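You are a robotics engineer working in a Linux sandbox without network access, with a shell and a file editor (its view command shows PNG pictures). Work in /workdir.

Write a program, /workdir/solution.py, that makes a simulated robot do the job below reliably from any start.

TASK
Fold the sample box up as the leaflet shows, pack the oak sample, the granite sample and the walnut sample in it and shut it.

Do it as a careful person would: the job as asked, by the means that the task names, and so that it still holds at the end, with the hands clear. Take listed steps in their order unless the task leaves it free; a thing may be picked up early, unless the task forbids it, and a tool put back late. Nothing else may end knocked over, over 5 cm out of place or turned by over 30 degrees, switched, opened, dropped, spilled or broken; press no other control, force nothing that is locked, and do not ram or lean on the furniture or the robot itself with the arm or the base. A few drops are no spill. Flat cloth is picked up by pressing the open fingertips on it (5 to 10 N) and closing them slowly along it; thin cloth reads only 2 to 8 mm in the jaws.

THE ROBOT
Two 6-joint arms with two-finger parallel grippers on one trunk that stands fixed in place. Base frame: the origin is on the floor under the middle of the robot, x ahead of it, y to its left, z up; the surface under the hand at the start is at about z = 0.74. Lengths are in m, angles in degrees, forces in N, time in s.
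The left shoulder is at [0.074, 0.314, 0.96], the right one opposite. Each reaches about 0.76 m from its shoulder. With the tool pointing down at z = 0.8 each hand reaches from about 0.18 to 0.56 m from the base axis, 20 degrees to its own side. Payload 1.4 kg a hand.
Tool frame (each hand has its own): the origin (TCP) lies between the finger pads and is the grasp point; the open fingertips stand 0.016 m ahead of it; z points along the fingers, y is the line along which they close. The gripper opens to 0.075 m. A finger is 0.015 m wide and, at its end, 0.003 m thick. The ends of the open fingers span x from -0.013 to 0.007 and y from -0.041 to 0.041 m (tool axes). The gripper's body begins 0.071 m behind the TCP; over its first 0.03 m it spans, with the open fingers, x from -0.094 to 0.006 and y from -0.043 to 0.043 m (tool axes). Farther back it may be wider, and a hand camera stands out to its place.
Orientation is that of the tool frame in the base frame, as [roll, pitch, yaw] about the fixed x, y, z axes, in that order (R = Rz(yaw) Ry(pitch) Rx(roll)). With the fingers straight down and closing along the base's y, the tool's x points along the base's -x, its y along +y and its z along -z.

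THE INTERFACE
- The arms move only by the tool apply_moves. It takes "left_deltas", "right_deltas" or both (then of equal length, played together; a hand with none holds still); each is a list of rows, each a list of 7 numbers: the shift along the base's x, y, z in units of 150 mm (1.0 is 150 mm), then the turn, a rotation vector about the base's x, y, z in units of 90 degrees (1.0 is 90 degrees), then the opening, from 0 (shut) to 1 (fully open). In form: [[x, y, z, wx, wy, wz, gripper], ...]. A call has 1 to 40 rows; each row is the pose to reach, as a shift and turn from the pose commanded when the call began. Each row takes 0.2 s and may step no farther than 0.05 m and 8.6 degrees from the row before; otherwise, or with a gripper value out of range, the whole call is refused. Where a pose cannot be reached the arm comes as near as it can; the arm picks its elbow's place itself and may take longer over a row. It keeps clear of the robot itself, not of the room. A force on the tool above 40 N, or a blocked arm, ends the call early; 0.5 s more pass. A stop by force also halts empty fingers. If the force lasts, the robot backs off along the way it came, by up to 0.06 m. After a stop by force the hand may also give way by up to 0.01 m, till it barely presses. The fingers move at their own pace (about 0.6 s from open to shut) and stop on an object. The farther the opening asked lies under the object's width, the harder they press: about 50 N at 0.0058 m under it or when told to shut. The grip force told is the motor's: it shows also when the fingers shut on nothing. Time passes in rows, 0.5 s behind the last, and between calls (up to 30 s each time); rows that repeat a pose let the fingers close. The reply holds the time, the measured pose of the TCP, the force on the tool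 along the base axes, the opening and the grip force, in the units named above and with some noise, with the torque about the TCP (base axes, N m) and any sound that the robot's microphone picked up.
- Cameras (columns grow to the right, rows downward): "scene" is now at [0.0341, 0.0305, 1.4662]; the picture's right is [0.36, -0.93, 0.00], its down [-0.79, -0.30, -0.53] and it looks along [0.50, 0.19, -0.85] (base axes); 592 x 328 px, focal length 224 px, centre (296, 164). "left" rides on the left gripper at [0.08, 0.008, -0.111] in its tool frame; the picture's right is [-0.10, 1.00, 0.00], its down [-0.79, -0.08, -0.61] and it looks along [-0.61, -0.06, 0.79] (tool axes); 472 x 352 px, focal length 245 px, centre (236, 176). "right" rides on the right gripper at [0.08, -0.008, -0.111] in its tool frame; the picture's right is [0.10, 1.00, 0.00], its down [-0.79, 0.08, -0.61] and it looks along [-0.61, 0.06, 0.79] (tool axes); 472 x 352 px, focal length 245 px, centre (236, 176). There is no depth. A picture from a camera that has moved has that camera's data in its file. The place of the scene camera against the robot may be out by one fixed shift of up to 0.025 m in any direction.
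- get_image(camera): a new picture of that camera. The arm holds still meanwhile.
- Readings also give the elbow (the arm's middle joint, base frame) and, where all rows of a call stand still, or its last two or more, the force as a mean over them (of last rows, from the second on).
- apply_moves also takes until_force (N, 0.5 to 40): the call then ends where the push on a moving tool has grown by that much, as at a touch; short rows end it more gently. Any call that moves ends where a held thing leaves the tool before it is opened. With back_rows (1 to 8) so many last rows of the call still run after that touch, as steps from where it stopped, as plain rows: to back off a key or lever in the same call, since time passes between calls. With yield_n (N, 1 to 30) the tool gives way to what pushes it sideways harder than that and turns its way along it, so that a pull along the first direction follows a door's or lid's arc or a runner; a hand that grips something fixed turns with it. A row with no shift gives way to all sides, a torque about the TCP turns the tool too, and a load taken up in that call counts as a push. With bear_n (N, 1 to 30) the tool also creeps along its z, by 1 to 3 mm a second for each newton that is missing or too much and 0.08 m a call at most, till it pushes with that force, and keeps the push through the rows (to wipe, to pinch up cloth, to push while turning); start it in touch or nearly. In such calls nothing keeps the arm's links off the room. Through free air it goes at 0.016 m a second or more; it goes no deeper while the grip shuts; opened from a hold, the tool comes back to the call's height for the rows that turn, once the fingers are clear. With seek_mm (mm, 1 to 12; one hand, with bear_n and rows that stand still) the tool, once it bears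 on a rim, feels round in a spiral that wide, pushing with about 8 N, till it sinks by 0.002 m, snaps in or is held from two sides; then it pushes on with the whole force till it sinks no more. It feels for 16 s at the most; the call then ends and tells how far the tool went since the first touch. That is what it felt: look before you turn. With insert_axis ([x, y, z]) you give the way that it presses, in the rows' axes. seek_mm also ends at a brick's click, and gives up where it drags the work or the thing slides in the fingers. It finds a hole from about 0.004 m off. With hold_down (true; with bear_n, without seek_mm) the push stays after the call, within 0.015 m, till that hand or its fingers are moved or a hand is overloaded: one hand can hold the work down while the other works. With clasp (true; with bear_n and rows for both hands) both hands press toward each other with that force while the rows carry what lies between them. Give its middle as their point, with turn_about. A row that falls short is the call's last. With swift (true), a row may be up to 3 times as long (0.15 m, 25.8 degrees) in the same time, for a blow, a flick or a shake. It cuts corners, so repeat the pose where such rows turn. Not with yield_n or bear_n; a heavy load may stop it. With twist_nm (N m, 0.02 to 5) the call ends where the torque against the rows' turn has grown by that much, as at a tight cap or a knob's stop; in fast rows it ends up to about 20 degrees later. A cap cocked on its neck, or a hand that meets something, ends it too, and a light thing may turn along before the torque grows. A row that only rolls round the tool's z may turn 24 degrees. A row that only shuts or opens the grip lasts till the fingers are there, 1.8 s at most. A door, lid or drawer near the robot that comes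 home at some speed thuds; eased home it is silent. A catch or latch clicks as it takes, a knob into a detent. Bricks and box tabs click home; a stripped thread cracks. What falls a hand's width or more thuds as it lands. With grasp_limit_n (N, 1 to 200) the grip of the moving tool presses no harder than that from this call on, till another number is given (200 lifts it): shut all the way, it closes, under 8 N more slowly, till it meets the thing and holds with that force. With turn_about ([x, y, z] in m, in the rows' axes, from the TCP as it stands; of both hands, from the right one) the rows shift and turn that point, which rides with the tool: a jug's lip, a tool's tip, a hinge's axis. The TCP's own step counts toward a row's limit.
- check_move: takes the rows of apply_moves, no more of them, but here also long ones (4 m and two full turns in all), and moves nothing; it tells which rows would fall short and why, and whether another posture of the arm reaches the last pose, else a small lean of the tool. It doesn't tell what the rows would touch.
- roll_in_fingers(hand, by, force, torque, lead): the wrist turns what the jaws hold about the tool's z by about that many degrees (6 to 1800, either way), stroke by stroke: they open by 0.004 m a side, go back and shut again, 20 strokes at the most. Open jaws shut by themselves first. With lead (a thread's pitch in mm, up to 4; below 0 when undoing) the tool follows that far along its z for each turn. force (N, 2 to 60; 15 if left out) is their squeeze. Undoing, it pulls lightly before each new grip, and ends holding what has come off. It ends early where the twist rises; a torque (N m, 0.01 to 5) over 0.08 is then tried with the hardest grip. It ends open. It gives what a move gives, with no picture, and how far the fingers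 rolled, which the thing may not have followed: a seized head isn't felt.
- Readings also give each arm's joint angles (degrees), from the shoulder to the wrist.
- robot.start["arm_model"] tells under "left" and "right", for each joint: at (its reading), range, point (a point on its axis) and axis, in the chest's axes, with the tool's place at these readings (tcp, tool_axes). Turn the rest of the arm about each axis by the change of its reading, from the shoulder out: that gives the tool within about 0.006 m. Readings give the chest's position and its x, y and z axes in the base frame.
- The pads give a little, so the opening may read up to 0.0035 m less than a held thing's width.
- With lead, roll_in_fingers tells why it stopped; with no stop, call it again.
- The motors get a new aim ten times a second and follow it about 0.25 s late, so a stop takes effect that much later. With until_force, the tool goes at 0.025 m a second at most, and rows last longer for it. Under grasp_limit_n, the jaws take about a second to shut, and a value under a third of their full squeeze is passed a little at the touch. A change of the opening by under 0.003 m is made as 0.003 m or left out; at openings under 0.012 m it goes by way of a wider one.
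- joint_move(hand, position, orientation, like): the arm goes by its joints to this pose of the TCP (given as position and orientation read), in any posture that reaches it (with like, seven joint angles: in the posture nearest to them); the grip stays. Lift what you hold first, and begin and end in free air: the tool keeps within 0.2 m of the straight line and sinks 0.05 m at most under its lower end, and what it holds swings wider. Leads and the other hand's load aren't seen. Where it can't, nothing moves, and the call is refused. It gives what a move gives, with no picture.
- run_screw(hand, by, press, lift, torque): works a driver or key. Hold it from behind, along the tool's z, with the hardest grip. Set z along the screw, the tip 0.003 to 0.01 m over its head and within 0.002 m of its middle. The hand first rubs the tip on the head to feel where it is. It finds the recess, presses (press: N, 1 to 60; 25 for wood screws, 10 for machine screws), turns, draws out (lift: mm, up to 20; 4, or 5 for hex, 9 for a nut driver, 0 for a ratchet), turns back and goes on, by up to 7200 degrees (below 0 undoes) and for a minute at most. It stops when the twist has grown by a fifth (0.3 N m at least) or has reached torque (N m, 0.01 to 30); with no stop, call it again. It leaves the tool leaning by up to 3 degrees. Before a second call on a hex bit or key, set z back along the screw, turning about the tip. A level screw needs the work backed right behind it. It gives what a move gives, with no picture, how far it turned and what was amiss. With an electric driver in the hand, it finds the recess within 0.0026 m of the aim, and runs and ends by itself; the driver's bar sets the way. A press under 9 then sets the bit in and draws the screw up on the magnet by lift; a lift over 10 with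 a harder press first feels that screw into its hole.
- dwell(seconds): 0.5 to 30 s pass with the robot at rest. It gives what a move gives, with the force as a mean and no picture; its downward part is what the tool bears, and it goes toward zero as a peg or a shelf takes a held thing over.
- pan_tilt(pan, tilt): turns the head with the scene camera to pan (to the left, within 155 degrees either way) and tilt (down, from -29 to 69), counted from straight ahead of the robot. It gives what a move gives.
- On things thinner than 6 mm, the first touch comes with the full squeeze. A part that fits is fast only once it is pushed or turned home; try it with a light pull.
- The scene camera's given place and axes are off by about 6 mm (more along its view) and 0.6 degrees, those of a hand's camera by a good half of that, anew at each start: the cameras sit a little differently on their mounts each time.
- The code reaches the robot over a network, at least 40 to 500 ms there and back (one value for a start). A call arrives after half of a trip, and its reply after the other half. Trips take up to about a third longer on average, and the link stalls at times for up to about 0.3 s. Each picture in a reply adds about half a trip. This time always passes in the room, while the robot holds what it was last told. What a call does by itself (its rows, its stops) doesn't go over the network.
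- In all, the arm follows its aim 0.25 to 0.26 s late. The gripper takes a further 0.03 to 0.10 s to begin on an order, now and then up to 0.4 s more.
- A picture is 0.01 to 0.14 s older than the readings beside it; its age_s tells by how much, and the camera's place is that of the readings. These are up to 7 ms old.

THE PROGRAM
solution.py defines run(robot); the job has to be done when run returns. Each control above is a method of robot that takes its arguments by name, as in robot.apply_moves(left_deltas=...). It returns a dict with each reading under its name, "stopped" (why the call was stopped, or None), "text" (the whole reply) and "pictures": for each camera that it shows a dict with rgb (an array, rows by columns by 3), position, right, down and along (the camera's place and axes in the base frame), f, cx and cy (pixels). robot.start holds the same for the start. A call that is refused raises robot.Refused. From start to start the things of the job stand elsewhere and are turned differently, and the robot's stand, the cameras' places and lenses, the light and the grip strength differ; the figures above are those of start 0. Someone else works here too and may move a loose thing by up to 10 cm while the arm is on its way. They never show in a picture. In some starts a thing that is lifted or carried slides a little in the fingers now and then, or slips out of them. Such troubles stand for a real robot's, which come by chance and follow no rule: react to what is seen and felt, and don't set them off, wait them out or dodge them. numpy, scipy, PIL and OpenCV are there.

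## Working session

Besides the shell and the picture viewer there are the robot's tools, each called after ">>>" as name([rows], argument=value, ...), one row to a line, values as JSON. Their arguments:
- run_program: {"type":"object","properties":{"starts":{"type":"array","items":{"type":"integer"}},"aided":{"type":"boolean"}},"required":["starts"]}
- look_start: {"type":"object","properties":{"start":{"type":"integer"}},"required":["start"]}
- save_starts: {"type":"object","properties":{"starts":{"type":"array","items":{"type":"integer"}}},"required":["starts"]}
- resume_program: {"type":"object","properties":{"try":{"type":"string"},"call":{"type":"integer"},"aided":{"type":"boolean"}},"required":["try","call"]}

Start 0 reads:
clock: 0.0
left_position: [0.216, 0.511, 0.9856]
left_orientation: [179.2, -0.1, -179.5]
left_ft_force: [-0.4, -0.3, 0.8]
left_wrist_torque: [-0.03, 0.01, 0.02]
left_gripper_width: 0.0749
left_grip_force: 0.0
left_joint angles: [-46.3, 3.6, 0.0, 99.6, 76.3, 90.6, -45.8]
left_elbow: [0.0861, 0.3261, 1.223]
right_position: [0.2702, -0.029, 0.9548]
right_orientation: [179.4, -0.1, -179.8]
right_ft_force: [-0.5, 0.4, 0.4]
right_wrist_torque: [0.03, 0.01, 0.01]
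right_gripper_width: 0.0749
right_grip_force: 0.0
right_joint angles: [46.6, 21.8, 0.0, 84.2, 73.6, 89.6, 46.4]
right_elbow: [0.1411, -0.2139, 1.2049]
chest position: [-0.0, 0.0, 0.96]
chest axes: [[1.0, -0.0004, 0.0], [0.0004, 1.0, 0.0], [0.0, 0.0, 1.0]]
head pan, tilt: [20.9, 57.7]
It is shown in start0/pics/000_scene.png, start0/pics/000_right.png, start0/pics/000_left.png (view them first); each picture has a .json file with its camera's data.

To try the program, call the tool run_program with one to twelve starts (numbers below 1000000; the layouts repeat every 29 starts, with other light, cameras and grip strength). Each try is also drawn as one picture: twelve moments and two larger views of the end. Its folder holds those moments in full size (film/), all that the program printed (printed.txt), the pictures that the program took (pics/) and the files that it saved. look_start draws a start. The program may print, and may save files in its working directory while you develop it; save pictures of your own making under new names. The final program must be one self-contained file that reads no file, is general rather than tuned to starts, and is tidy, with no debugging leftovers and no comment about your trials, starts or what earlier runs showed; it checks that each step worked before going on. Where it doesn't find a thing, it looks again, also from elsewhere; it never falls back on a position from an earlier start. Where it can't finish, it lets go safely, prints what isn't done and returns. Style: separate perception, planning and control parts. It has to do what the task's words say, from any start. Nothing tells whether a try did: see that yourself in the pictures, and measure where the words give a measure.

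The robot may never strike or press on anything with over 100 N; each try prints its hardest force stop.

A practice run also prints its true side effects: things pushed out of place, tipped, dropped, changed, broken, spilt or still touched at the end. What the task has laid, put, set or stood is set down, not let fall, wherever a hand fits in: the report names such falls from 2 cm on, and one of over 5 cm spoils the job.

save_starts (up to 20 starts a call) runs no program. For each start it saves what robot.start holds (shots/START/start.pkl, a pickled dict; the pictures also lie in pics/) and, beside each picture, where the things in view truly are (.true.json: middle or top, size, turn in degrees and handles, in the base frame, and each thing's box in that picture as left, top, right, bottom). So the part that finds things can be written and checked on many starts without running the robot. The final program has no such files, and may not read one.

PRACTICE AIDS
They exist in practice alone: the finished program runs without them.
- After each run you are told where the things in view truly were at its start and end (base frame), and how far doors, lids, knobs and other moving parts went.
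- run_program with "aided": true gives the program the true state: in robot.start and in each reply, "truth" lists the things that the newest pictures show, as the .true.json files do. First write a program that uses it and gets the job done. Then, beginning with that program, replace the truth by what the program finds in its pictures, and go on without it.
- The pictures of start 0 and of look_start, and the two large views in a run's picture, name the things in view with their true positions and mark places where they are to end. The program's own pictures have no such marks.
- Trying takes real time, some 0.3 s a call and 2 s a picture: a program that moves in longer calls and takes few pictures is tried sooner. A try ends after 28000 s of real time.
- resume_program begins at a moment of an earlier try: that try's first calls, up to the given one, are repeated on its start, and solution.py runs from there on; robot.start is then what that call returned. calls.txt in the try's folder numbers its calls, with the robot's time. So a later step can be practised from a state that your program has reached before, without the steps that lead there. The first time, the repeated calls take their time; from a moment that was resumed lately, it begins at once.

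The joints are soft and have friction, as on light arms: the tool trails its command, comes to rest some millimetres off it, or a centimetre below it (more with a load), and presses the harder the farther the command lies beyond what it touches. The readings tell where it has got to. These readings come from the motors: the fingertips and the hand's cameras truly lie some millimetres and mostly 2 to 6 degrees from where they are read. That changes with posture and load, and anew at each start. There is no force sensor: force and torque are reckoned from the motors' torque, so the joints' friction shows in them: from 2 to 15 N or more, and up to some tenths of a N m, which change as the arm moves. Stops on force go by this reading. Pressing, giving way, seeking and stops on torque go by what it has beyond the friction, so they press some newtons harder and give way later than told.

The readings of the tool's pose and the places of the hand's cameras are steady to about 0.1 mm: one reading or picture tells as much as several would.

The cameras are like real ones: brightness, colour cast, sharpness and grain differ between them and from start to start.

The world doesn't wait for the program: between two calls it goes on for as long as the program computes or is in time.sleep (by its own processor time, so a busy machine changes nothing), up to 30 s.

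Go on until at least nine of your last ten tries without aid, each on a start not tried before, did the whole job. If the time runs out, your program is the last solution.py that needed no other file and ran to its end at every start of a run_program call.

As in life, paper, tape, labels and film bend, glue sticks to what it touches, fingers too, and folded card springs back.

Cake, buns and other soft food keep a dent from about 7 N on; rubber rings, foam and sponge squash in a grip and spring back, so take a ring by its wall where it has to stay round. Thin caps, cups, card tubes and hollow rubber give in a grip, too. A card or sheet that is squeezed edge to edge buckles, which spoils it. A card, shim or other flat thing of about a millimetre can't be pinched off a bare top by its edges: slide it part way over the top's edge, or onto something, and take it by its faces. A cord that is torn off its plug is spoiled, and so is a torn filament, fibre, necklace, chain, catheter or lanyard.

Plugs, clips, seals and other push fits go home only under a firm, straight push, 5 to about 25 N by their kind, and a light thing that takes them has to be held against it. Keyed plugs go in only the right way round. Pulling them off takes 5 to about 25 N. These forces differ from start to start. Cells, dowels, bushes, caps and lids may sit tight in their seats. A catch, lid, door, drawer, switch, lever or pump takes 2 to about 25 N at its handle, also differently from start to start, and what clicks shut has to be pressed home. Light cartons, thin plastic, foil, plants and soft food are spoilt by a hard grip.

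```bash
cd /workdir; ls -laR . | head -50; cat start0/pics/*.json; nproc; free -g; python3 -V
```

```text
.:
total 16
drwxr-xr-x  4 agent agent 4096 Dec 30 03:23 .
drwxr-xr-x 22 root  root  4096 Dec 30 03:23 ..
drwxr-xr-x  2 agent agent 4096 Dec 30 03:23 pics
drwxr-xr-x  3 agent agent 4096 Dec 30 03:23 start0

./pics:
total 8
drwxr-xr-x 2 agent agent 4096 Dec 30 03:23 .
drwxr-xr-x 4 agent agent 4096 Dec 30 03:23 ..

./start0:
total 12
drwxr-xr-x 3 agent agent 4096 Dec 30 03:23 .
drwxr-xr-x 4 agent agent 4096 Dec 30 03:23 ..
drwxr-xr-x 2 agent agent 4096 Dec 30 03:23 pics

./start0/pics:
total 788
drwxr-xr-x 2 agent agent   4096 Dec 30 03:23 .
drwxr-xr-x 3 agent agent   4096 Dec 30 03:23 ..
-rw-r--r-- 1 agent agent    197 Jan  1  1970 000_left.json
-rw-r--r-- 1 agent agent 233871 Jan  1  1970 000_left.png
-rw-r--r-- 1 agent agent    196 Jan  1  1970 000_right.json
-rw-r--r-- 1 agent agent 242933 Jan  1  1970 000_right.png
-rw-r--r-- 1 agent agent    198 Jan  1  1970 000_scene.json
-rw-r--r-- 1 agent agent 302917 Jan  1  1970 000_scene.png
{"position": [0.1356, 0.5162, 1.096], "right": [0.0881, 0.996, 0.0127], "down": [0.7899, -0.0776, 0.6084], "along": [0.6069, -0.0436, -0.7936], "f": 245.3, "cx": 236.0, "cy": 176.0, "age_s": 0.104}{"position": [0.19, -0.039, 1.0651], "right": [-0.1028, 0.9947, 0.0095], "down": [0.7879, 0.0755, 0.6111], "along": [0.6072, 0.0703, -0.7915], "f": 245.3, "cx": 236.0, "cy": 176.0, "age_s": 0.094}{"position": [0.0341, 0.0305, 1.4662], "right": [0.3562, -0.9344, 0.0], "down": [-0.7902, -0.3012, -0.5337], "along": [0.4987, 0.1901, -0.8457], "f": 224.0, "cx": 296.0, "cy": 164.0, "age_s": 0.089}2
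               total        used        free      shared  buff/cache   available
Mem:               3           0           3           0           0           3
Swap:              0           0           0
Python 3.13.15
```

View /workdir/start0/pics/000_scene.png

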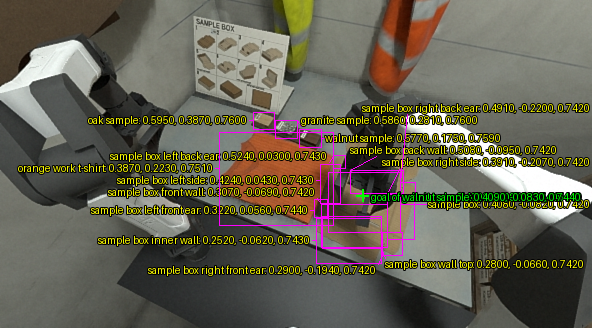

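View /workdir/start0/pics/000_right.png

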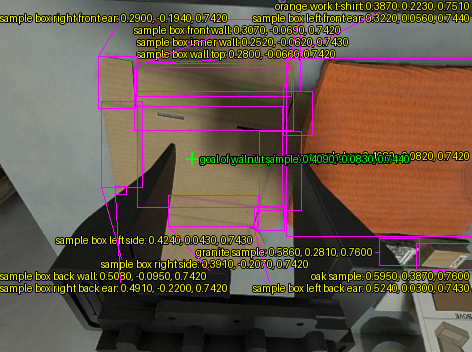

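View /workdir/start0/pics/000_left.png

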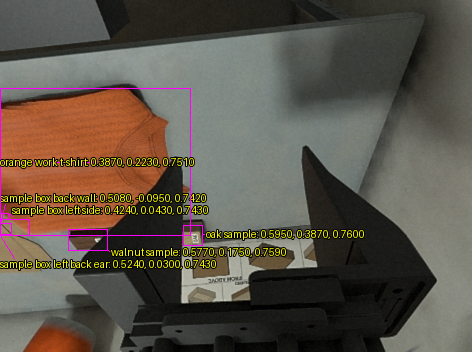

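>>> save_starts(starts=[0,1,2,3,4,5,6,7,8,9,10,11,12,13,14,15,16,17,18,19])

```text
shots/0: start.pkl, pics/000_scene.true.json, pics/000_right.true.json, pics/000_left.true.json
shots/1: start.pkl, pics/000_scene.true.json, pics/000_right.true.json, pics/000_left.true.json
shots/2: start.pkl, pics/000_scene.true.json, pics/000_right.true.json, pics/000_left.true.json
shots/3: start.pkl, pics/000_scene.true.json, pics/000_right.true.json, pics/000_left.true.json
shots/4: start.pkl, pics/000_scene.true.json, pics/000_right.true.json, pics/000_left.true.json
shots/5: start.pkl, pics/000_scene.true.json, pics/000_right.true.json, pics/000_left.true.json
shots/6: start.pkl, pics/000_scene.true.json, pics/000_right.true.json, pics/000_left.true.json
shots/7: start.pkl, pics/000_scene.true.json, pics/000_right.true.json, pics/000_left.true.json
shots/8: start.pkl, pics/000_scene.true.json, pics/000_right.true.json, pics/000_left.true.json
shots/9: start.pkl, pics/000_scene.true.json, pics/000_right.true.json, pics/000_left.true.json
shots/10: start.pkl, pics/000_scene.true.json, pics/000_right.true.json, pics/000_left.true.json
shots/11: start.pkl, pics/000_scene.true.json, pics/000_right.true.json, pics/000_left.true.json
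shots/12: start.pkl, pics/000_scene.true.json, pics/000_right.true.json, pics/000_left.true.json
shots/13: start.pkl, pics/000_scene.true.json, pics/000_right.true.json, pics/000_left.true.json
shots/14: start.pkl, pics/000_scene.true.json, pics/000_right.true.json, pics/000_left.true.json
shots/15: start.pkl, pics/000_scene.true.json, pics/000_right.true.json, pics/000_left.true.json
shots/16: start.pkl, pics/000_scene.true.json, pics/000_right.true.json, pics/000_left.true.json
shots/17: start.pkl, pics/000_scene.true.json, pics/000_right.true.json, pics/000_left.true.json
shots/18: start.pkl, pics/000_scene.true.json, pics/000_right.true.json, pics/000_left.true.json
shots/19: start.pkl, pics/000_scene.true.json, pics/000_right.true.json, pics/000_left.true.json
```

```bash
cd /workdir; ls shots shots/0 shots/0/pics; cat shots/0/pics/000_scene.true.json; echo; python3 -c "
import pickle
d=pickle.load(open('shots/0/start.pkl','rb'))
for k,v in d.items():
    if k=='pictures':
        for c,p in v.items(): print(c,{a:(b if a!='rgb' else b.shape) for a,b in p.items()})
    else: print(k,':',v)
"
```

```text
shots:
0
1
10
11
12
13
14
15
16
17
18
19
2
3
4
5
6
7
8
9

shots/0:
pics
start.pkl

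shots/0/pics:
000_left.json
000_left.png
000_left.true.json
000_right.json
000_right.png
000_right.true.json
000_scene.json
000_scene.png
000_scene.true.json
{"time_s": 0.0, "things": [{"name": "sample box", "centre": [0.408, -0.082, 0.742], "size": [0.203, 0.153, 0.003], "yaw": -97.0, "tilt": 0, "foot_top_z": [0.74, 0.744], "box": [328, 172, 400, 232]}, {"name": "oak sample", "centre": [0.595, 0.387, 0.76], "size": [0.05, 0.075, 0.019], "yaw": 175.0, "tilt": 1, "foot_top_z": [0.75, 0.77], "box": [253, 112, 274, 129]}, {"name": "sample box inside", "top": [0.409, -0.083, 0.744], "size": [0.176, 0.116], "yaw": -97.0}, {"name": "granite sample", "centre": [0.586, 0.281, 0.76], "size": [0.05, 0.075, 0.019], "yaw": 175.0, "tilt": 1, "foot_top_z": [0.749, 0.77], "box": [275, 120, 297, 138]}, {"name": "walnut sample", "centre": [0.577, 0.175, 0.759], "size": [0.05, 0.075, 0.019], "yaw": 175.0, "tilt": 1, "foot_top_z": [0.749, 0.769], "box": [299, 129, 321, 147]}, {"name": "sample box wall top", "centre": [0.28, -0.066, 0.742], "moves": "turns", "axis": [0.13, 0.99, 0.0], "pivot": [0.283, -0.066, 0.742], "now": -0.0, "shut_open": [90.0, 0.0], "box": [322, 216, 381, 248]}, {"name": "sample box inner wall", "centre": [0.252, -0.062, 0.743], "handles": [[0.236, -0.06, 0.743]], "moves": "turns", "axis": [0.13, 0.99, 0.0], "pivot": [0.276, -0.065, 0.742], "now": -0.0, "shut_open": [90.0, 0.0], "box": [316, 218, 381, 263]}, {"name": "sample box front wall", "centre": [0.307, -0.069, 0.742], "moves": "turns", "axis": [0.13, 0.99, 0.0], "pivot": [0.332, -0.072, 0.742], "now": -0.0, "shut_open": [90.0, 0.0], "box": [321, 204, 387, 247]}, {"name": "sample box left front ear", "centre": [0.322, 0.056, 0.744], "handles": [[0.298, 0.049, 0.745]], "moves": "turns", "axis": [0.13, 0.99, 0.01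], "pivot": [0.351, 0.053, 0.743], "now": 1.6, "shut_open": [90.0, 0.0], "box": [314, 199, 327, 217]}, {"name": "sample box right front ear", "centre": [0.29, -0.194, 0.742], "handles": [[0.268, -0.187, 0.742]], "moves": "turns", "axis": [0.13, 0.99, 0.0], "pivot": [0.319, -0.199, 0.742], "now": -0.0, "shut_open": [90.0, 0.0], "box": [382, 232, 402, 255]}, {"name": "sample box left side", "centre": [0.424, 0.043, 0.743], "moves": "turns", "axis": [0.99, -0.13, 0.0], "pivot": [0.421, 0.018, 0.743], "now": 0.1, "shut_open": [90.0, 0.0], "box": [320, 164, 340, 203]}, {"name": "sample box right side", "centre": [0.391, -0.207, 0.742], "moves": "turns", "axis": [-0.99, 0.13, 0.0], "pivot": [0.395, -0.183, 0.742], "now": 0.0, "shut_open": [90.0, 0.0], "box": [387, 194, 414, 239]}, {"name": "sample box back wall", "centre": [0.508, -0.095, 0.742], "moves": "turns", "axis": [-0.13, -0.99, 0.0], "pivot": [0.484, -0.092, 0.742], "now": 0.0, "shut_open": [90.0, 0.0], "box": [350, 170, 403, 193]}, {"name": "sample box left back ear", "centre": [0.524, 0.03, 0.743], "handles": [[0.543, 0.017, 0.743]], "moves": "turns", "axis": [-0.13, -0.99, -0.01], "pivot": [0.496, 0.034, 0.743], "now": -0.0, "shut_open": [90.0, 0.0], "box": [333, 155, 345, 168]}, {"name": "orange work t-shirt", "centre": [0.387, 0.223, 0.751], "corners": [[0.249, 0.066, 0.766], [0.524, 0.064, 0.747], [0.528, 0.387, 0.752], [0.245, 0.385, 0.75]], "top_z": 0.773, "own_corners": [[0.342, 0.38, 0.749], [0.434, 0.38, 0.75], [0.487, 0.278, 0.75], [0.286, 0.278, 0.75]], "lies_open": 0.28, "neck": [0.387, 0.406, 0.742], "box": [219, 132, 333, 225]}, {"name": "sample box right back ear", "centre": [0.491, -0.22, 0.742], "handles": [[0.513, -0.219, 0.742]], "moves": "turns", "axis": [-0.13, -0.99, 0.0], "pivot": [0.464, -0.217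, 0.742], "now": 0.0, "shut_open": [90.0, 0.0], "box": [400, 182, 415, 200]}]}
stopped : None
text : clock: 0.0
left_position: [0.216, 0.511, 0.9856]
left_orientation: [179.2, -0.1, -179.5]
left_ft_force: [-0.4, -0.3, 0.8]
left_wrist_torque: [-0.03, 0.01, 0.02]
left_gripper_width: 0.0749
left_grip_force: 0.0
left_joint angles: [-46.3, 3.6, 0.0, 99.6, 76.3, 90.6, -45.8]
left_elbow: [0.0861, 0.3261, 1.223]
right_position: [0.2702, -0.029, 0.9548]
right_orientation: [179.4, -0.1, -179.8]
right_ft_force: [-0.5, 0.4, 0.4]
right_wrist_torque: [0.03, 0.01, 0.01]
right_gripper_width: 0.0749
right_grip_force: 0.0
right_joint angles: [46.6, 21.8, 0.0, 84.2, 73.6, 89.6, 46.4]
right_elbow: [0.1411, -0.2139, 1.2049]
chest position: [-0.0, 0.0, 0.96]
chest axes: [[1.0, -0.0004, 0.0], [0.0004, 1.0, 0.0], [0.0, 0.0, 1.0]]
head pan, tilt: [20.9, 57.7]
clock : 0.0
left_position : [0.216, 0.511, 0.9856]
left_orientation : [179.2, -0.1, -179.5]
left_ft_force : [-0.4, -0.3, 0.8]
left_wrist_torque : [-0.03, 0.01, 0.02]
left_gripper_width : 0.0749
left_grip_force : 0.0
left_joint angles : [-46.3, 3.6, 0.0, 99.6, 76.3, 90.6, -45.8]
left_elbow : [0.0861, 0.3261, 1.223]
right_position : [0.2702, -0.029, 0.9548]
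right_orientation : [179.4, -0.1, -179.8]
right_ft_force : [-0.5, 0.4, 0.4]
right_wrist_torque : [0.03, 0.01, 0.01]
right_gripper_width : 0.0749
right_grip_force : 0.0
right_joint angles : [46.6, 21.8, 0.0, 84.2, 73.6, 89.6, 46.4]
right_elbow : [0.1411, -0.2139, 1.2049]
chest position : [-0.0, 0.0, 0.96]
chest axes : [[1.0, -0.0004, 0.0], [0.0004, 1.0, 0.0], [0.0, 0.0, 1.0]]
head pan, tilt : [20.9, 57.7]
scene {'position': array([0.0341, 0.0305, 1.4662]), 'right': array([ 0.3562, -0.9344,  0.    ]), 'down': array([-0.7902, -0.3012, -0.5337]), 'along': array([ 0.4987,  0.1901, -0.8457]), 'f': 224.0, 'cx': 296.0, 'cy': 164.0, 'age_s': 0.089, 'rgb': (328, 592, 3)}
right {'position': array([ 0.19  , -0.039 ,  1.0651]), 'right': array([-0.1028,  0.9947,  0.0095]), 'down': array([0.7879, 0.0755, 0.6111]), 'along': array([ 0.6072,  0.0703, -0.7915]), 'f': 245.3, 'cx': 236.0, 'cy': 176.0, 'age_s': 0.094, 'rgb': (352, 472, 3)}
left {'position': array([0.1356, 0.5162, 1.096 ]), 'right': array([0.0881, 0.996 , 0.0127]), 'down': array([ 0.7899, -0.0776,  0.6084]), 'along': array([ 0.6069, -0.0436, -0.7936]), 'f': 245.3, 'cx': 236.0, 'cy': 176.0, 'age_s': 0.104, 'rgb': (352, 472, 3)}
arm_model : {'left': {'at': [-46.27, 3.63, 0.0, 99.63, 76.28, 90.63, -45.76], 'range': [[-148.0, 173.0], [-88.0, 118.0], [0.0, 0.0], [2.0, 175.0], [-88.0, 88.0], [2.0, 178.0], [-118.0, 118.0]], 'point': [[0.06, 0.3, -0.0409], [0.0738, 0.3144, 0.0], [0.0738, 0.3144, 0.0], [0.0854, 0.3265, 0.2635], [0.2598, 0.5088, 0.2657], [0.2875, 0.5378, 0.192], [0.2601, 0.5097, 0.1564]], 'axis': [[0.0, 0.0, -1.0], [-0.7226, 0.6913, 0.0], [0.0, 0.0, 0.0], [-0.7226, 0.6913, 0.0], [-0.7226, 0.6913, 0.0], [0.6913, 0.7225, 0.0081], [0.0024, -0.0135, 0.9999]], 'slides': [False, False, False, False, False, False, False], 'tcp':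 [0.2158, 0.5111, 0.0255], 'tool_axes': [[-1.0, -0.0088, 0.0022], [-0.0088, 0.9999, 0.0135], [-0.0024, 0.0135, -0.9999]]}, 'right': {'at': [46.65, 21.8, 0.0, 84.22, 73.61, 89.57, 46.4], 'range': [[-148.0, 173.0], [-88.0, 118.0], [0.0, 0.0], [2.0, 175.0], [-88.0, 88.0], [2.0, 178.0], [-118.0, 118.0]], 'point': [[0.06, -0.3, -0.0409], [0.0737, -0.2854, 0.0], [0.0737, -0.2854, 0.0], [0.141, -0.2141, 0.2451], [0.3141, -0.0309, 0.2352], [0.3415, -0.0018, 0.1614], [0.3144, -0.0302, 0.1259]], 'axis': [[0.0, 0.0, 1.0], [-0.7271, 0.6865, 0.0], [0.0, 0.0, 0.0], [-0.7271, 0.6865, 0.0], [-0.7271, 0.6865, 0.0], [-0.6865, -0.7271, -0.0064], [-0.0011, 0.0098, -1.0]], 'slides': [False, False, False, False, False, False, False], 'tcp': [0.2702, -0.0291, -0.0051], 'tool_axes': [[-1.0, -0.0044, 0.001], [-0.0043, 0.9999, 0.0098], [-0.0011, 0.0098, -1.0]]}}
```

```bash
cd /workdir; mkdir -p v; cat > mont.py <<'E'
import sys,cv2,numpy as np
def mont(files,out,cols,scale=1.0,label=True):
    ims=[]
    for f in files:
        im=cv2.imread(f) if isinstance(f,str) else f
        im=cv2.resize(im,None,fx=scale,fy=scale,interpolation=cv2.INTER_CUBIC if scale>=1 else cv2.INTER_AREA)
        if label and isinstance(f,str): cv2.putText(im,f[-32:],(3,14),0,0.45,(0,255,255),1)
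        ims.append(im)
    h=max(i.shape[0] for i in ims);w=max(i.shape[1] for i in ims)
    rows=(len(ims)+cols-1)//cols
    M=np.zeros((rows*h,cols*w,3),np.uint8)
    for k,i in enumerate(ims):
        M[k//cols*h:k//cols*h+i.shape[0],k%cols*w:k%cols*w+i.shape[1]]=i
    cv2.imwrite(out,M)
if __name__=='__main__':
    mont(sys.argv[4:],sys.argv[1],int(sys.argv[2]),float(sys.argv[3]))
E
python3 mont.py v/a.png 1 2.5 shots/0/pics/000_scene.png
python3 mont.py v/b.png 3 1 shots/{1,2,3,4,5,6,7,8,9,10,11,12}/pics/000_scene.png
```

```text
(no output)
```

View /workdir/v/a.png

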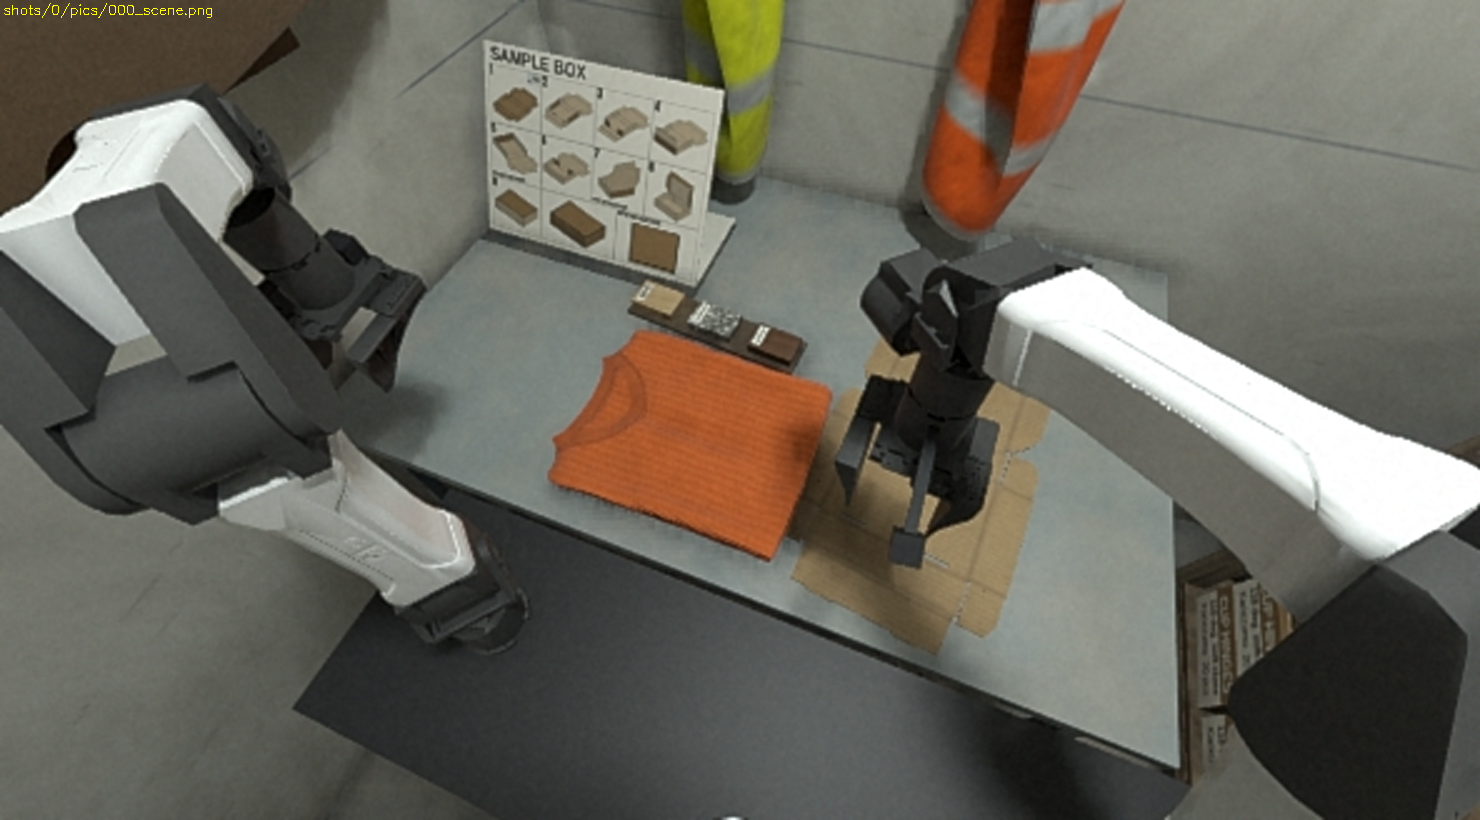

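View /workdir/v/b.png

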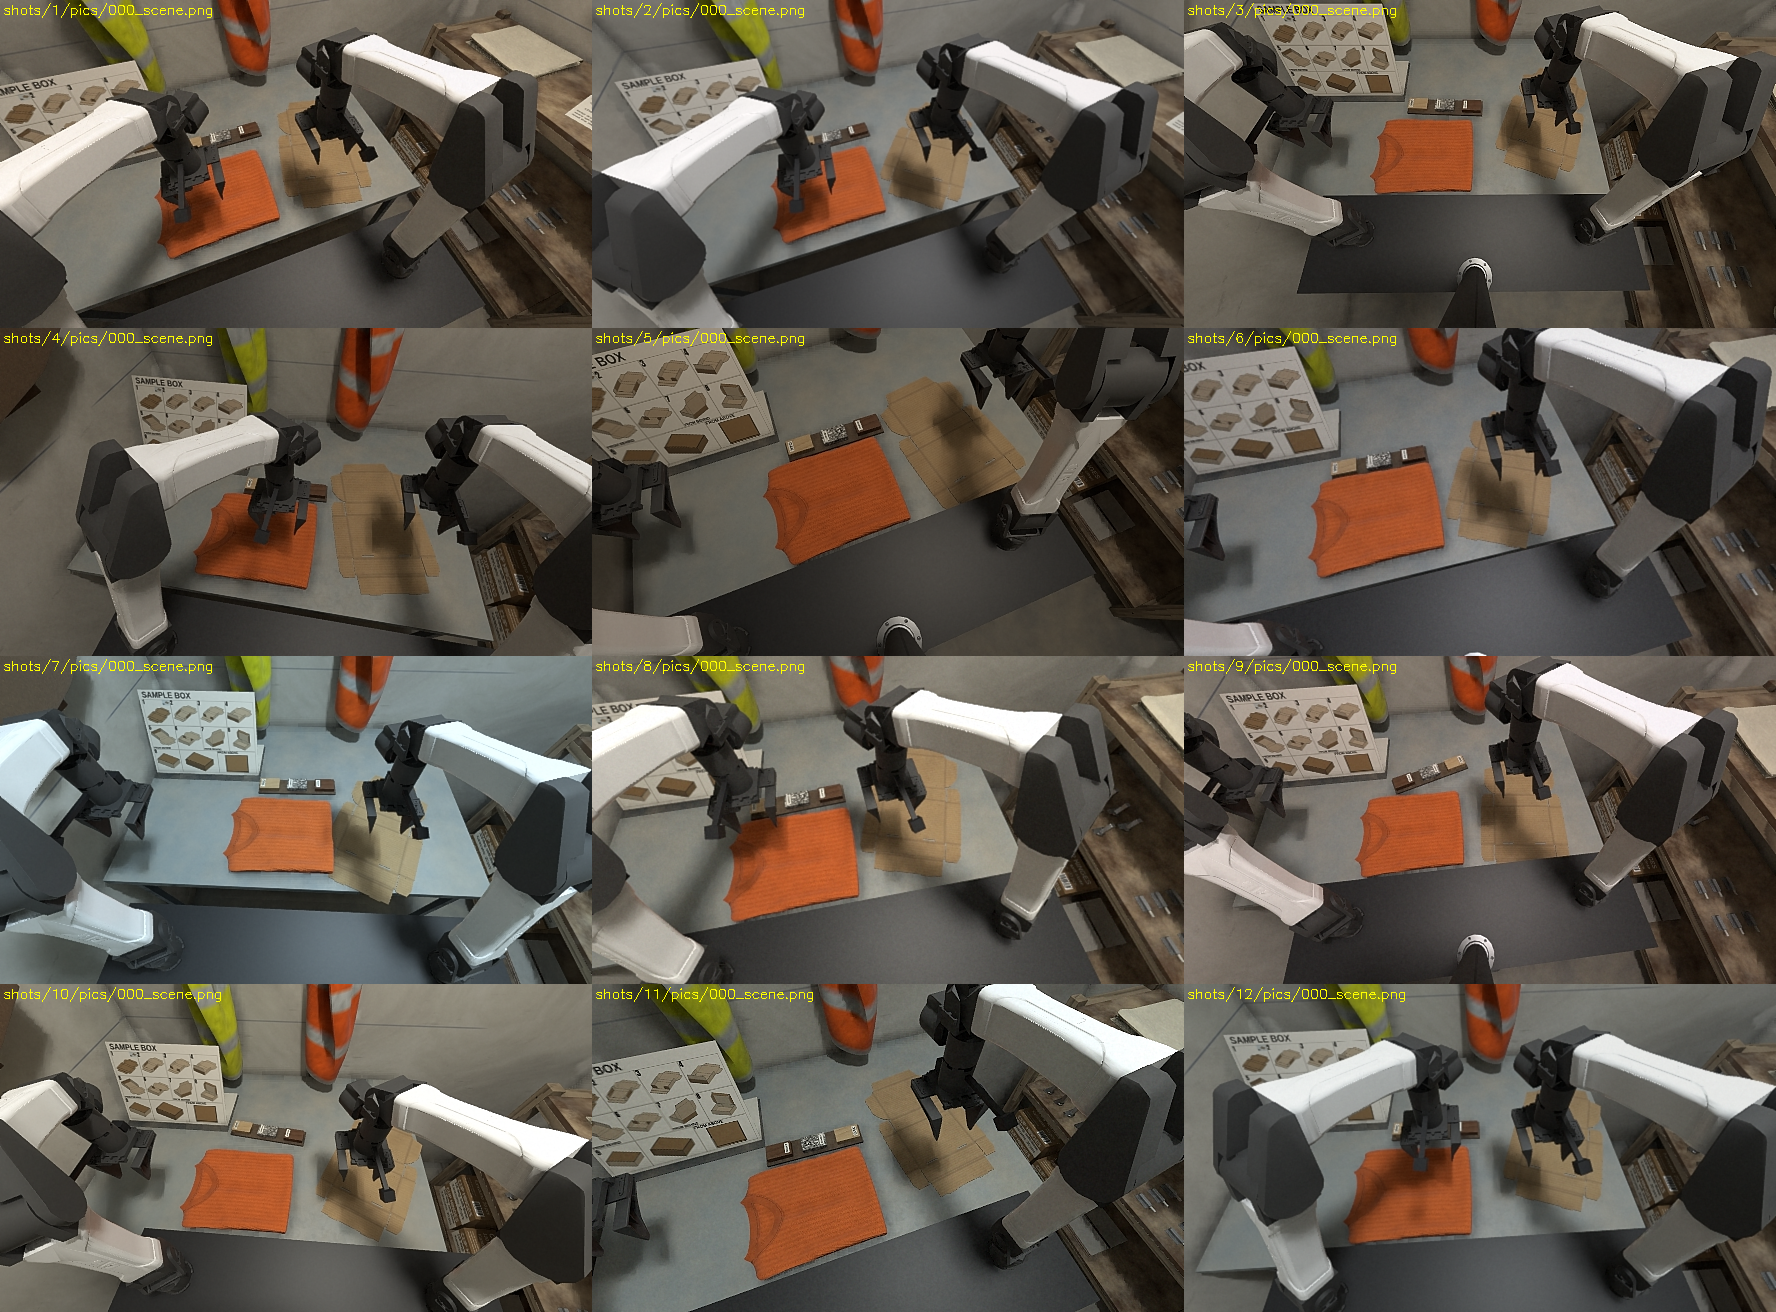

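>>> save_starts(starts=[20,21,22,23,24,25,26,27,28])

```text
shots/20: start.pkl, pics/000_scene.true.json, pics/000_right.true.json, pics/000_left.true.json
shots/21: start.pkl, pics/000_scene.true.json, pics/000_right.true.json, pics/000_left.true.json
shots/22: start.pkl, pics/000_scene.true.json, pics/000_right.true.json, pics/000_left.true.json
shots/23: start.pkl, pics/000_scene.true.json, pics/000_right.true.json, pics/000_left.true.json
shots/24: start.pkl, pics/000_scene.true.json, pics/000_right.true.json, pics/000_left.true.json
shots/25: start.pkl, pics/000_scene.true.json, pics/000_right.true.json, pics/000_left.true.json
shots/26: start.pkl, pics/000_scene.true.json, pics/000_right.true.json, pics/000_left.true.json
shots/27: start.pkl, pics/000_scene.true.json, pics/000_right.true.json, pics/000_left.true.json
shots/28: start.pkl, pics/000_scene.true.json, pics/000_right.true.json, pics/000_left.true.json
```

```bash
cd /workdir; cat > tab.py <<'E'
import json,glob,pickle
for s in range(29):
    T={}
    for f in glob.glob(f'shots/{s}/pics/*.true.json'):
        for t in json.load(open(f))['things']: T[t['name']]=t
    d=pickle.load(open(f'shots/{s}/start.pkl','rb'))
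    b=T['sample box']
    print(s,'box',b['centre'],b['size'],b['yaw'],'| L',d['left_position'],'R',d['right_position'],d['chest position'],d['head pan, tilt'])
    for n in ['oak sample','granite sample','walnut sample']:
        if n in T: print('     ',n,T[n]['centre'],T[n]['size'],T[n]['yaw'],end='')
    print()
    print('     shirt',T['orange work t-shirt']['corners'], T['orange work t-shirt']['top_z'])
    print('     other',[n for n in T if 'sample' not in n and 'shirt' not in n], len(T))
E
python3 tab.py
```

```text
0 box [0.408, -0.082, 0.742] [0.203, 0.153, 0.003] -97.0 | L [0.216, 0.511, 0.9856] R [0.2702, -0.029, 0.9548] [-0.0, 0.0, 0.96] [20.9, 57.7]
      oak sample [0.595, 0.387, 0.76] [0.05, 0.075, 0.019] 175.0      granite sample [0.586, 0.281, 0.76] [0.05, 0.075, 0.019] 175.0      walnut sample [0.577, 0.175, 0.759] [0.05, 0.075, 0.019] 175.0
     shirt [[0.249, 0.066, 0.766], [0.524, 0.064, 0.747], [0.528, 0.387, 0.752], [0.245, 0.385, 0.75]] 0.773
     other [] 16
1 box [0.466, -0.3, 0.741] [0.203, 0.153, 0.003] -102.0 | L [0.3256, 0.0784, 0.953] R [0.3143, -0.2366, 0.9939] [-0.0001, -0.0001, 0.9599] [-20.2, 56.0]
      oak sample [0.679, 0.131, 0.758] [0.05, 0.075, 0.019] -180.0      granite sample [0.68, 0.025, 0.758] [0.05, 0.075, 0.019] -180.0      walnut sample [0.68, -0.081, 0.758] [0.05, 0.075, 0.019] -180.0
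     shirt [[0.299, -0.084, 0.766], [0.574, -0.086, 0.747], [0.578, 0.237, 0.752], [0.295, 0.235, 0.75]] 0.773
     other [] 16
2 box [0.454, -0.297, 0.741] [0.203, 0.153, 0.003] -126.0 | L [0.3215, 0.0857, 0.9539] R [0.3135, -0.2379, 0.9949] [0.0001, -0.0001, 0.9601] [-17.3, 57.0]
      oak sample [0.657, 0.135, 0.758] [0.05, 0.075, 0.019] -178.0      granite sample [0.661, 0.029, 0.758] [0.05, 0.075, 0.019] -178.0      walnut sample [0.665, -0.077, 0.758] [0.05, 0.075, 0.019] -178.0
     shirt [[0.299, -0.084, 0.766], [0.574, -0.086, 0.747], [0.578, 0.237, 0.752], [0.295, 0.235, 0.75]] 0.773
     other [] 16
3 box [0.443, -0.255, 0.741] [0.203, 0.153, 0.003] -110.0 | L [0.2815, 0.4339, 0.9513] R [0.3427, -0.1927, 0.9528] [0.0001, -0.0001, 0.9602] [-0.2, 68.8]
      oak sample [0.553, 0.227, 0.758] [0.05, 0.075, 0.019] 178.0      granite sample [0.549, 0.121, 0.758] [0.05, 0.075, 0.019] 178.0      walnut sample [0.544, 0.015, 0.758] [0.05, 0.075, 0.019] 178.0
     shirt [[0.199, 0.016, 0.766], [0.474, 0.014, 0.747], [0.478, 0.337, 0.752], [0.195, 0.335, 0.75]] 0.773
     other [] 16
4 box [0.455, -0.202, 0.741] [0.203, 0.153, 0.003] -80.0 | L [0.32, 0.0907, 0.9537] R [0.3747, -0.2353, 0.9528] [0.0001, 0.0002, 0.9601] [8.7, 54.0]
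      oak sample [0.58, 0.24, 0.758] [0.05, 0.075, 0.019] -178.0      granite sample [0.583, 0.134, 0.758] [0.05, 0.075, 0.019] -178.0      walnut sample [0.587, 0.028, 0.758] [0.05, 0.075, 0.019] -178.0
     shirt [[0.249, 0.016, 0.766], [0.524, 0.014, 0.747], [0.528, 0.337, 0.752], [0.245, 0.335, 0.75]] 0.773
     other [] 16
5 box [0.338, -0.361, 0.741] [0.203, 0.153, 0.003] -80.0 | L [0.3098, 0.3676, 0.9501] R [0.3426, -0.4023, 0.9534] [-0.0, 0.0, 0.96] [-21.0, 67.5]
      oak sample [0.529, 0.084, 0.758] [0.05, 0.075, 0.019] 179.0      granite sample [0.528, -0.022, 0.758] [0.05, 0.075, 0.019] 179.0      walnut sample [0.527, -0.128, 0.758] [0.05, 0.075, 0.019] 179.0Traceback (most recent call last):
  File "/workdir/tab.py", line 12, in <module>
    print('     shirt',T['orange work t-shirt']['corners'], T['orange work t-shirt']['top_z'])
                       ~^^^^^^^^^^^^^^^^^^^^^^^
KeyError: 'orange work t-shirt'
```

```bash
cd /workdir; cat > tab.py <<'E'
import json,glob,pickle
for s in range(29):
    T={}
    for f in glob.glob(f'shots/{s}/pics/*.true.json'):
        for t in json.load(open(f))['things']: T[t['name']]=t
    d=pickle.load(open(f'shots/{s}/start.pkl','rb'))
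    b=T['sample box']
    sh=T.get('orange work t-shirt')
    print(s,'box',b['centre'],round(b['yaw']+90), '| smp',[ (n[0],T[n]['centre'][:2],T[n]['yaw']) for n in ['oak sample','granite sample','walnut sample'] if n in T], '| shirt', sh['corners'][0][:2] if sh else None,[n for n in T if 'sample' not in n and 'shirt' not in n])
names=set()
for s in range(29):
    for f in glob.glob(f'shots/{s}/pics/*.true.json'):
        for t in json.load(open(f))['things']: names.add(t['name'])
print(names)
E
python3 tab.py; python3 mont.py v/b.png 3 1 shots/{13,14,15,16,17,18,19,20,21,22,23,24,25,26,27}/pics/000_scene.png
```

```text
0 box [0.408, -0.082, 0.742] -7 | smp [('o', [0.595, 0.387], 175.0), ('g', [0.586, 0.281], 175.0), ('w', [0.577, 0.175], 175.0)] | shirt [0.249, 0.066] []
1 box [0.466, -0.3, 0.741] -12 | smp [('o', [0.679, 0.131], -180.0), ('g', [0.68, 0.025], -180.0), ('w', [0.68, -0.081], -180.0)] | shirt [0.299, -0.084] []
2 box [0.454, -0.297, 0.741] -36 | smp [('o', [0.657, 0.135], -178.0), ('g', [0.661, 0.029], -178.0), ('w', [0.665, -0.077], -178.0)] | shirt [0.299, -0.084] []
3 box [0.443, -0.255, 0.741] -20 | smp [('o', [0.553, 0.227], 178.0), ('g', [0.549, 0.121], 178.0), ('w', [0.544, 0.015], 178.0)] | shirt [0.199, 0.016] []
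4 box [0.455, -0.202, 0.741] 10 | smp [('o', [0.58, 0.24], -178.0), ('g', [0.583, 0.134], -178.0), ('w', [0.587, 0.028], -178.0)] | shirt [0.249, 0.016] []
5 box [0.338, -0.361, 0.741] 10 | smp [('o', [0.529, 0.084], 179.0), ('g', [0.528, -0.022], 179.0), ('w', [0.527, -0.128], 179.0)] | shirt None []
6 box [0.398, -0.187, 0.741] -25 | smp [('o', [0.568, 0.272], -180.0), ('g', [0.569, 0.166], -180.0), ('w', [0.57, 0.06], -180.0)] | shirt [0.249, 0.016] []
7 box [0.418, -0.229, 0.742] -24 | smp [('o', [0.651, 0.146], -179.0), ('g', [0.654, 0.04], -179.0), ('w', [0.656, -0.066], -179.0)] | shirt None []
8 box [0.413, -0.183, 0.741] -18 | smp [('o', [0.532, 0.275], -177.0), ('g', [0.538, 0.169], -177.0), ('w', [0.544, 0.064], -177.0)] | shirt [0.199, 0.016] []
9 box [0.32, -0.207, 0.741] -7 | smp [('o', [0.612, 0.017], 18.0), ('g', [0.579, 0.117], 18.0), ('w', [0.546, 0.218], 18.0)] | shirt None []
10 box [0.401, -0.206, 0.741] -25 | smp [('o', [0.593, 0.279], 173.0), ('g', [0.581, 0.174], 173.0), ('w', [0.568, 0.069], 173.0)] | shirt [0.199, 0.066] []
11 box [0.44, -0.333, 0.741] 9 | smp [('o', [0.531, -0.064], -2.0), ('g', [0.534, 0.042], -2.0), ('w', [0.537, 0.148], -2.0)] | shirt [0.199, -0.084] []
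12 box [0.447, -0.271, 0.741] -19 | smp [('o', [0.56, 0.227], 178.0), ('g', [0.557, 0.121], 178.0), ('w', [0.554, 0.015], 178.0)] | shirt [0.199, 0.016] []
13 box [0.405, -0.342, 0.741] 9 | smp [('o', [0.559, 0.128], -174.0), ('g', [0.569, 0.022], -174.0), ('w', [0.579, -0.083], -174.0)] | shirt [0.199, -0.084] []
14 box [0.374, -0.258, 0.742] -22 | smp [('o', [0.586, 0.134], 170.0), ('g', [0.568, 0.029], 170.0), ('w', [0.55, -0.075], 170.0)] | shirt None []
15 box [0.41, -0.218, 0.741] -8 | smp [('o', [0.559, 0.187], -172.0), ('g', [0.574, 0.081], -172.0), ('w', [0.588, -0.024], -172.0)] | shirt [0.199, -0.034] []
16 box [0.463, -0.272, 0.741] -19 | smp [('o', [0.569, 0.176], -180.0), ('g', [0.57, 0.07], -180.0), ('w', [0.571, -0.036], -180.0)] | shirt [0.249, -0.084] []
17 box [0.45, -0.129, 0.741] -30 | smp [('o', [0.626, 0.289], 178.0), ('g', [0.622, 0.183], 178.0), ('w', [0.619, 0.077], 178.0)] | shirt [0.299, 0.066] []
18 box [0.494, -0.195, 0.741] -35 | smp [('o', [0.572, 0.264], -174.0), ('g', [0.583, 0.159], -174.0), ('w', [0.593, 0.053], -174.0)] | shirt [0.249, 0.016] []
19 box [0.313, -0.259, 0.741] -17 | smp [('o', [0.563, 0.139], 177.0), ('g', [0.557, 0.033], 177.0), ('w', [0.551, -0.073], 177.0)] | shirt None []
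20 box [0.422, -0.232, 0.741] -19 | smp [('o', [0.572, 0.22], 179.0), ('g', [0.57, 0.114], 179.0), ('w', [0.568, 0.008], 179.0)] | shirt None []
21 box [0.445, -0.369, 0.741] -23 | smp [('o', [0.53, 0.194], -179.0), ('g', [0.532, 0.088], -179.0), ('w', [0.534, -0.018], -179.0)] | shirt [0.199, -0.084] []
22 box [0.4, -0.203, 0.741] -37 | smp [('o', [0.597, 0.28], 168.0), ('g', [0.576, 0.176], 168.0), ('w', [0.555, 0.072], 168.0)] | shirt [0.199, 0.066] []
23 box [0.447, -0.277, 0.741] 1 | smp [('o', [0.541, 0.181], 179.0), ('g', [0.539, 0.075], 179.0), ('w', [0.538, -0.031], 179.0)] | shirt None []
24 box [0.377, -0.146, 0.742] -29 | smp [('o', [0.578, 0.23], -179.0), ('g', [0.58, 0.124], -179.0), ('w', [0.581, 0.018], -179.0)] | shirt None []
25 box [0.43, -0.274, 0.741] 6 | smp [('o', [0.564, 0.184], 178.0), ('g', [0.561, 0.078], 178.0), ('w', [0.557, -0.027], 178.0)] | shirt None []
26 box [0.397, -0.27, 0.741] -2 | smp [('o', [0.571, 0.187], -170.0), ('g', [0.589, 0.082], -170.0), ('w', [0.606, -0.023], -170.0)] | shirt [0.199, -0.034] []
27 box [0.412, -0.265, 0.741] -11 | smp [('o', [0.589, 0.229], -180.0), ('g', [0.59, 0.123], -180.0), ('w', [0.591, 0.017], -180.0)] | shirt [0.199, 0.016] []
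28 box [0.447, -0.283, 0.741] 2 | smp [('o', [0.526, 0.248], -179.0), ('g', [0.528, 0.142], -179.0), ('w', [0.529, 0.036], -179.0)] | shirt None []
{'granite sample', 'sample box left front ear', 'sample box left side', 'sample box', 'sample box left back ear', 'sample box right side', 'sample box front wall', 'orange work t-shirt', 'sample box right back ear', 'sample box wall top', 'sample box inner wall', 'sample box left lid wing', 'oak sample', 'sample box leaflet', 'walnut sample', 'sample board', 'sample box lid', 'sample box inside', 'sample box right front ear', 'sample box back wall'}
```

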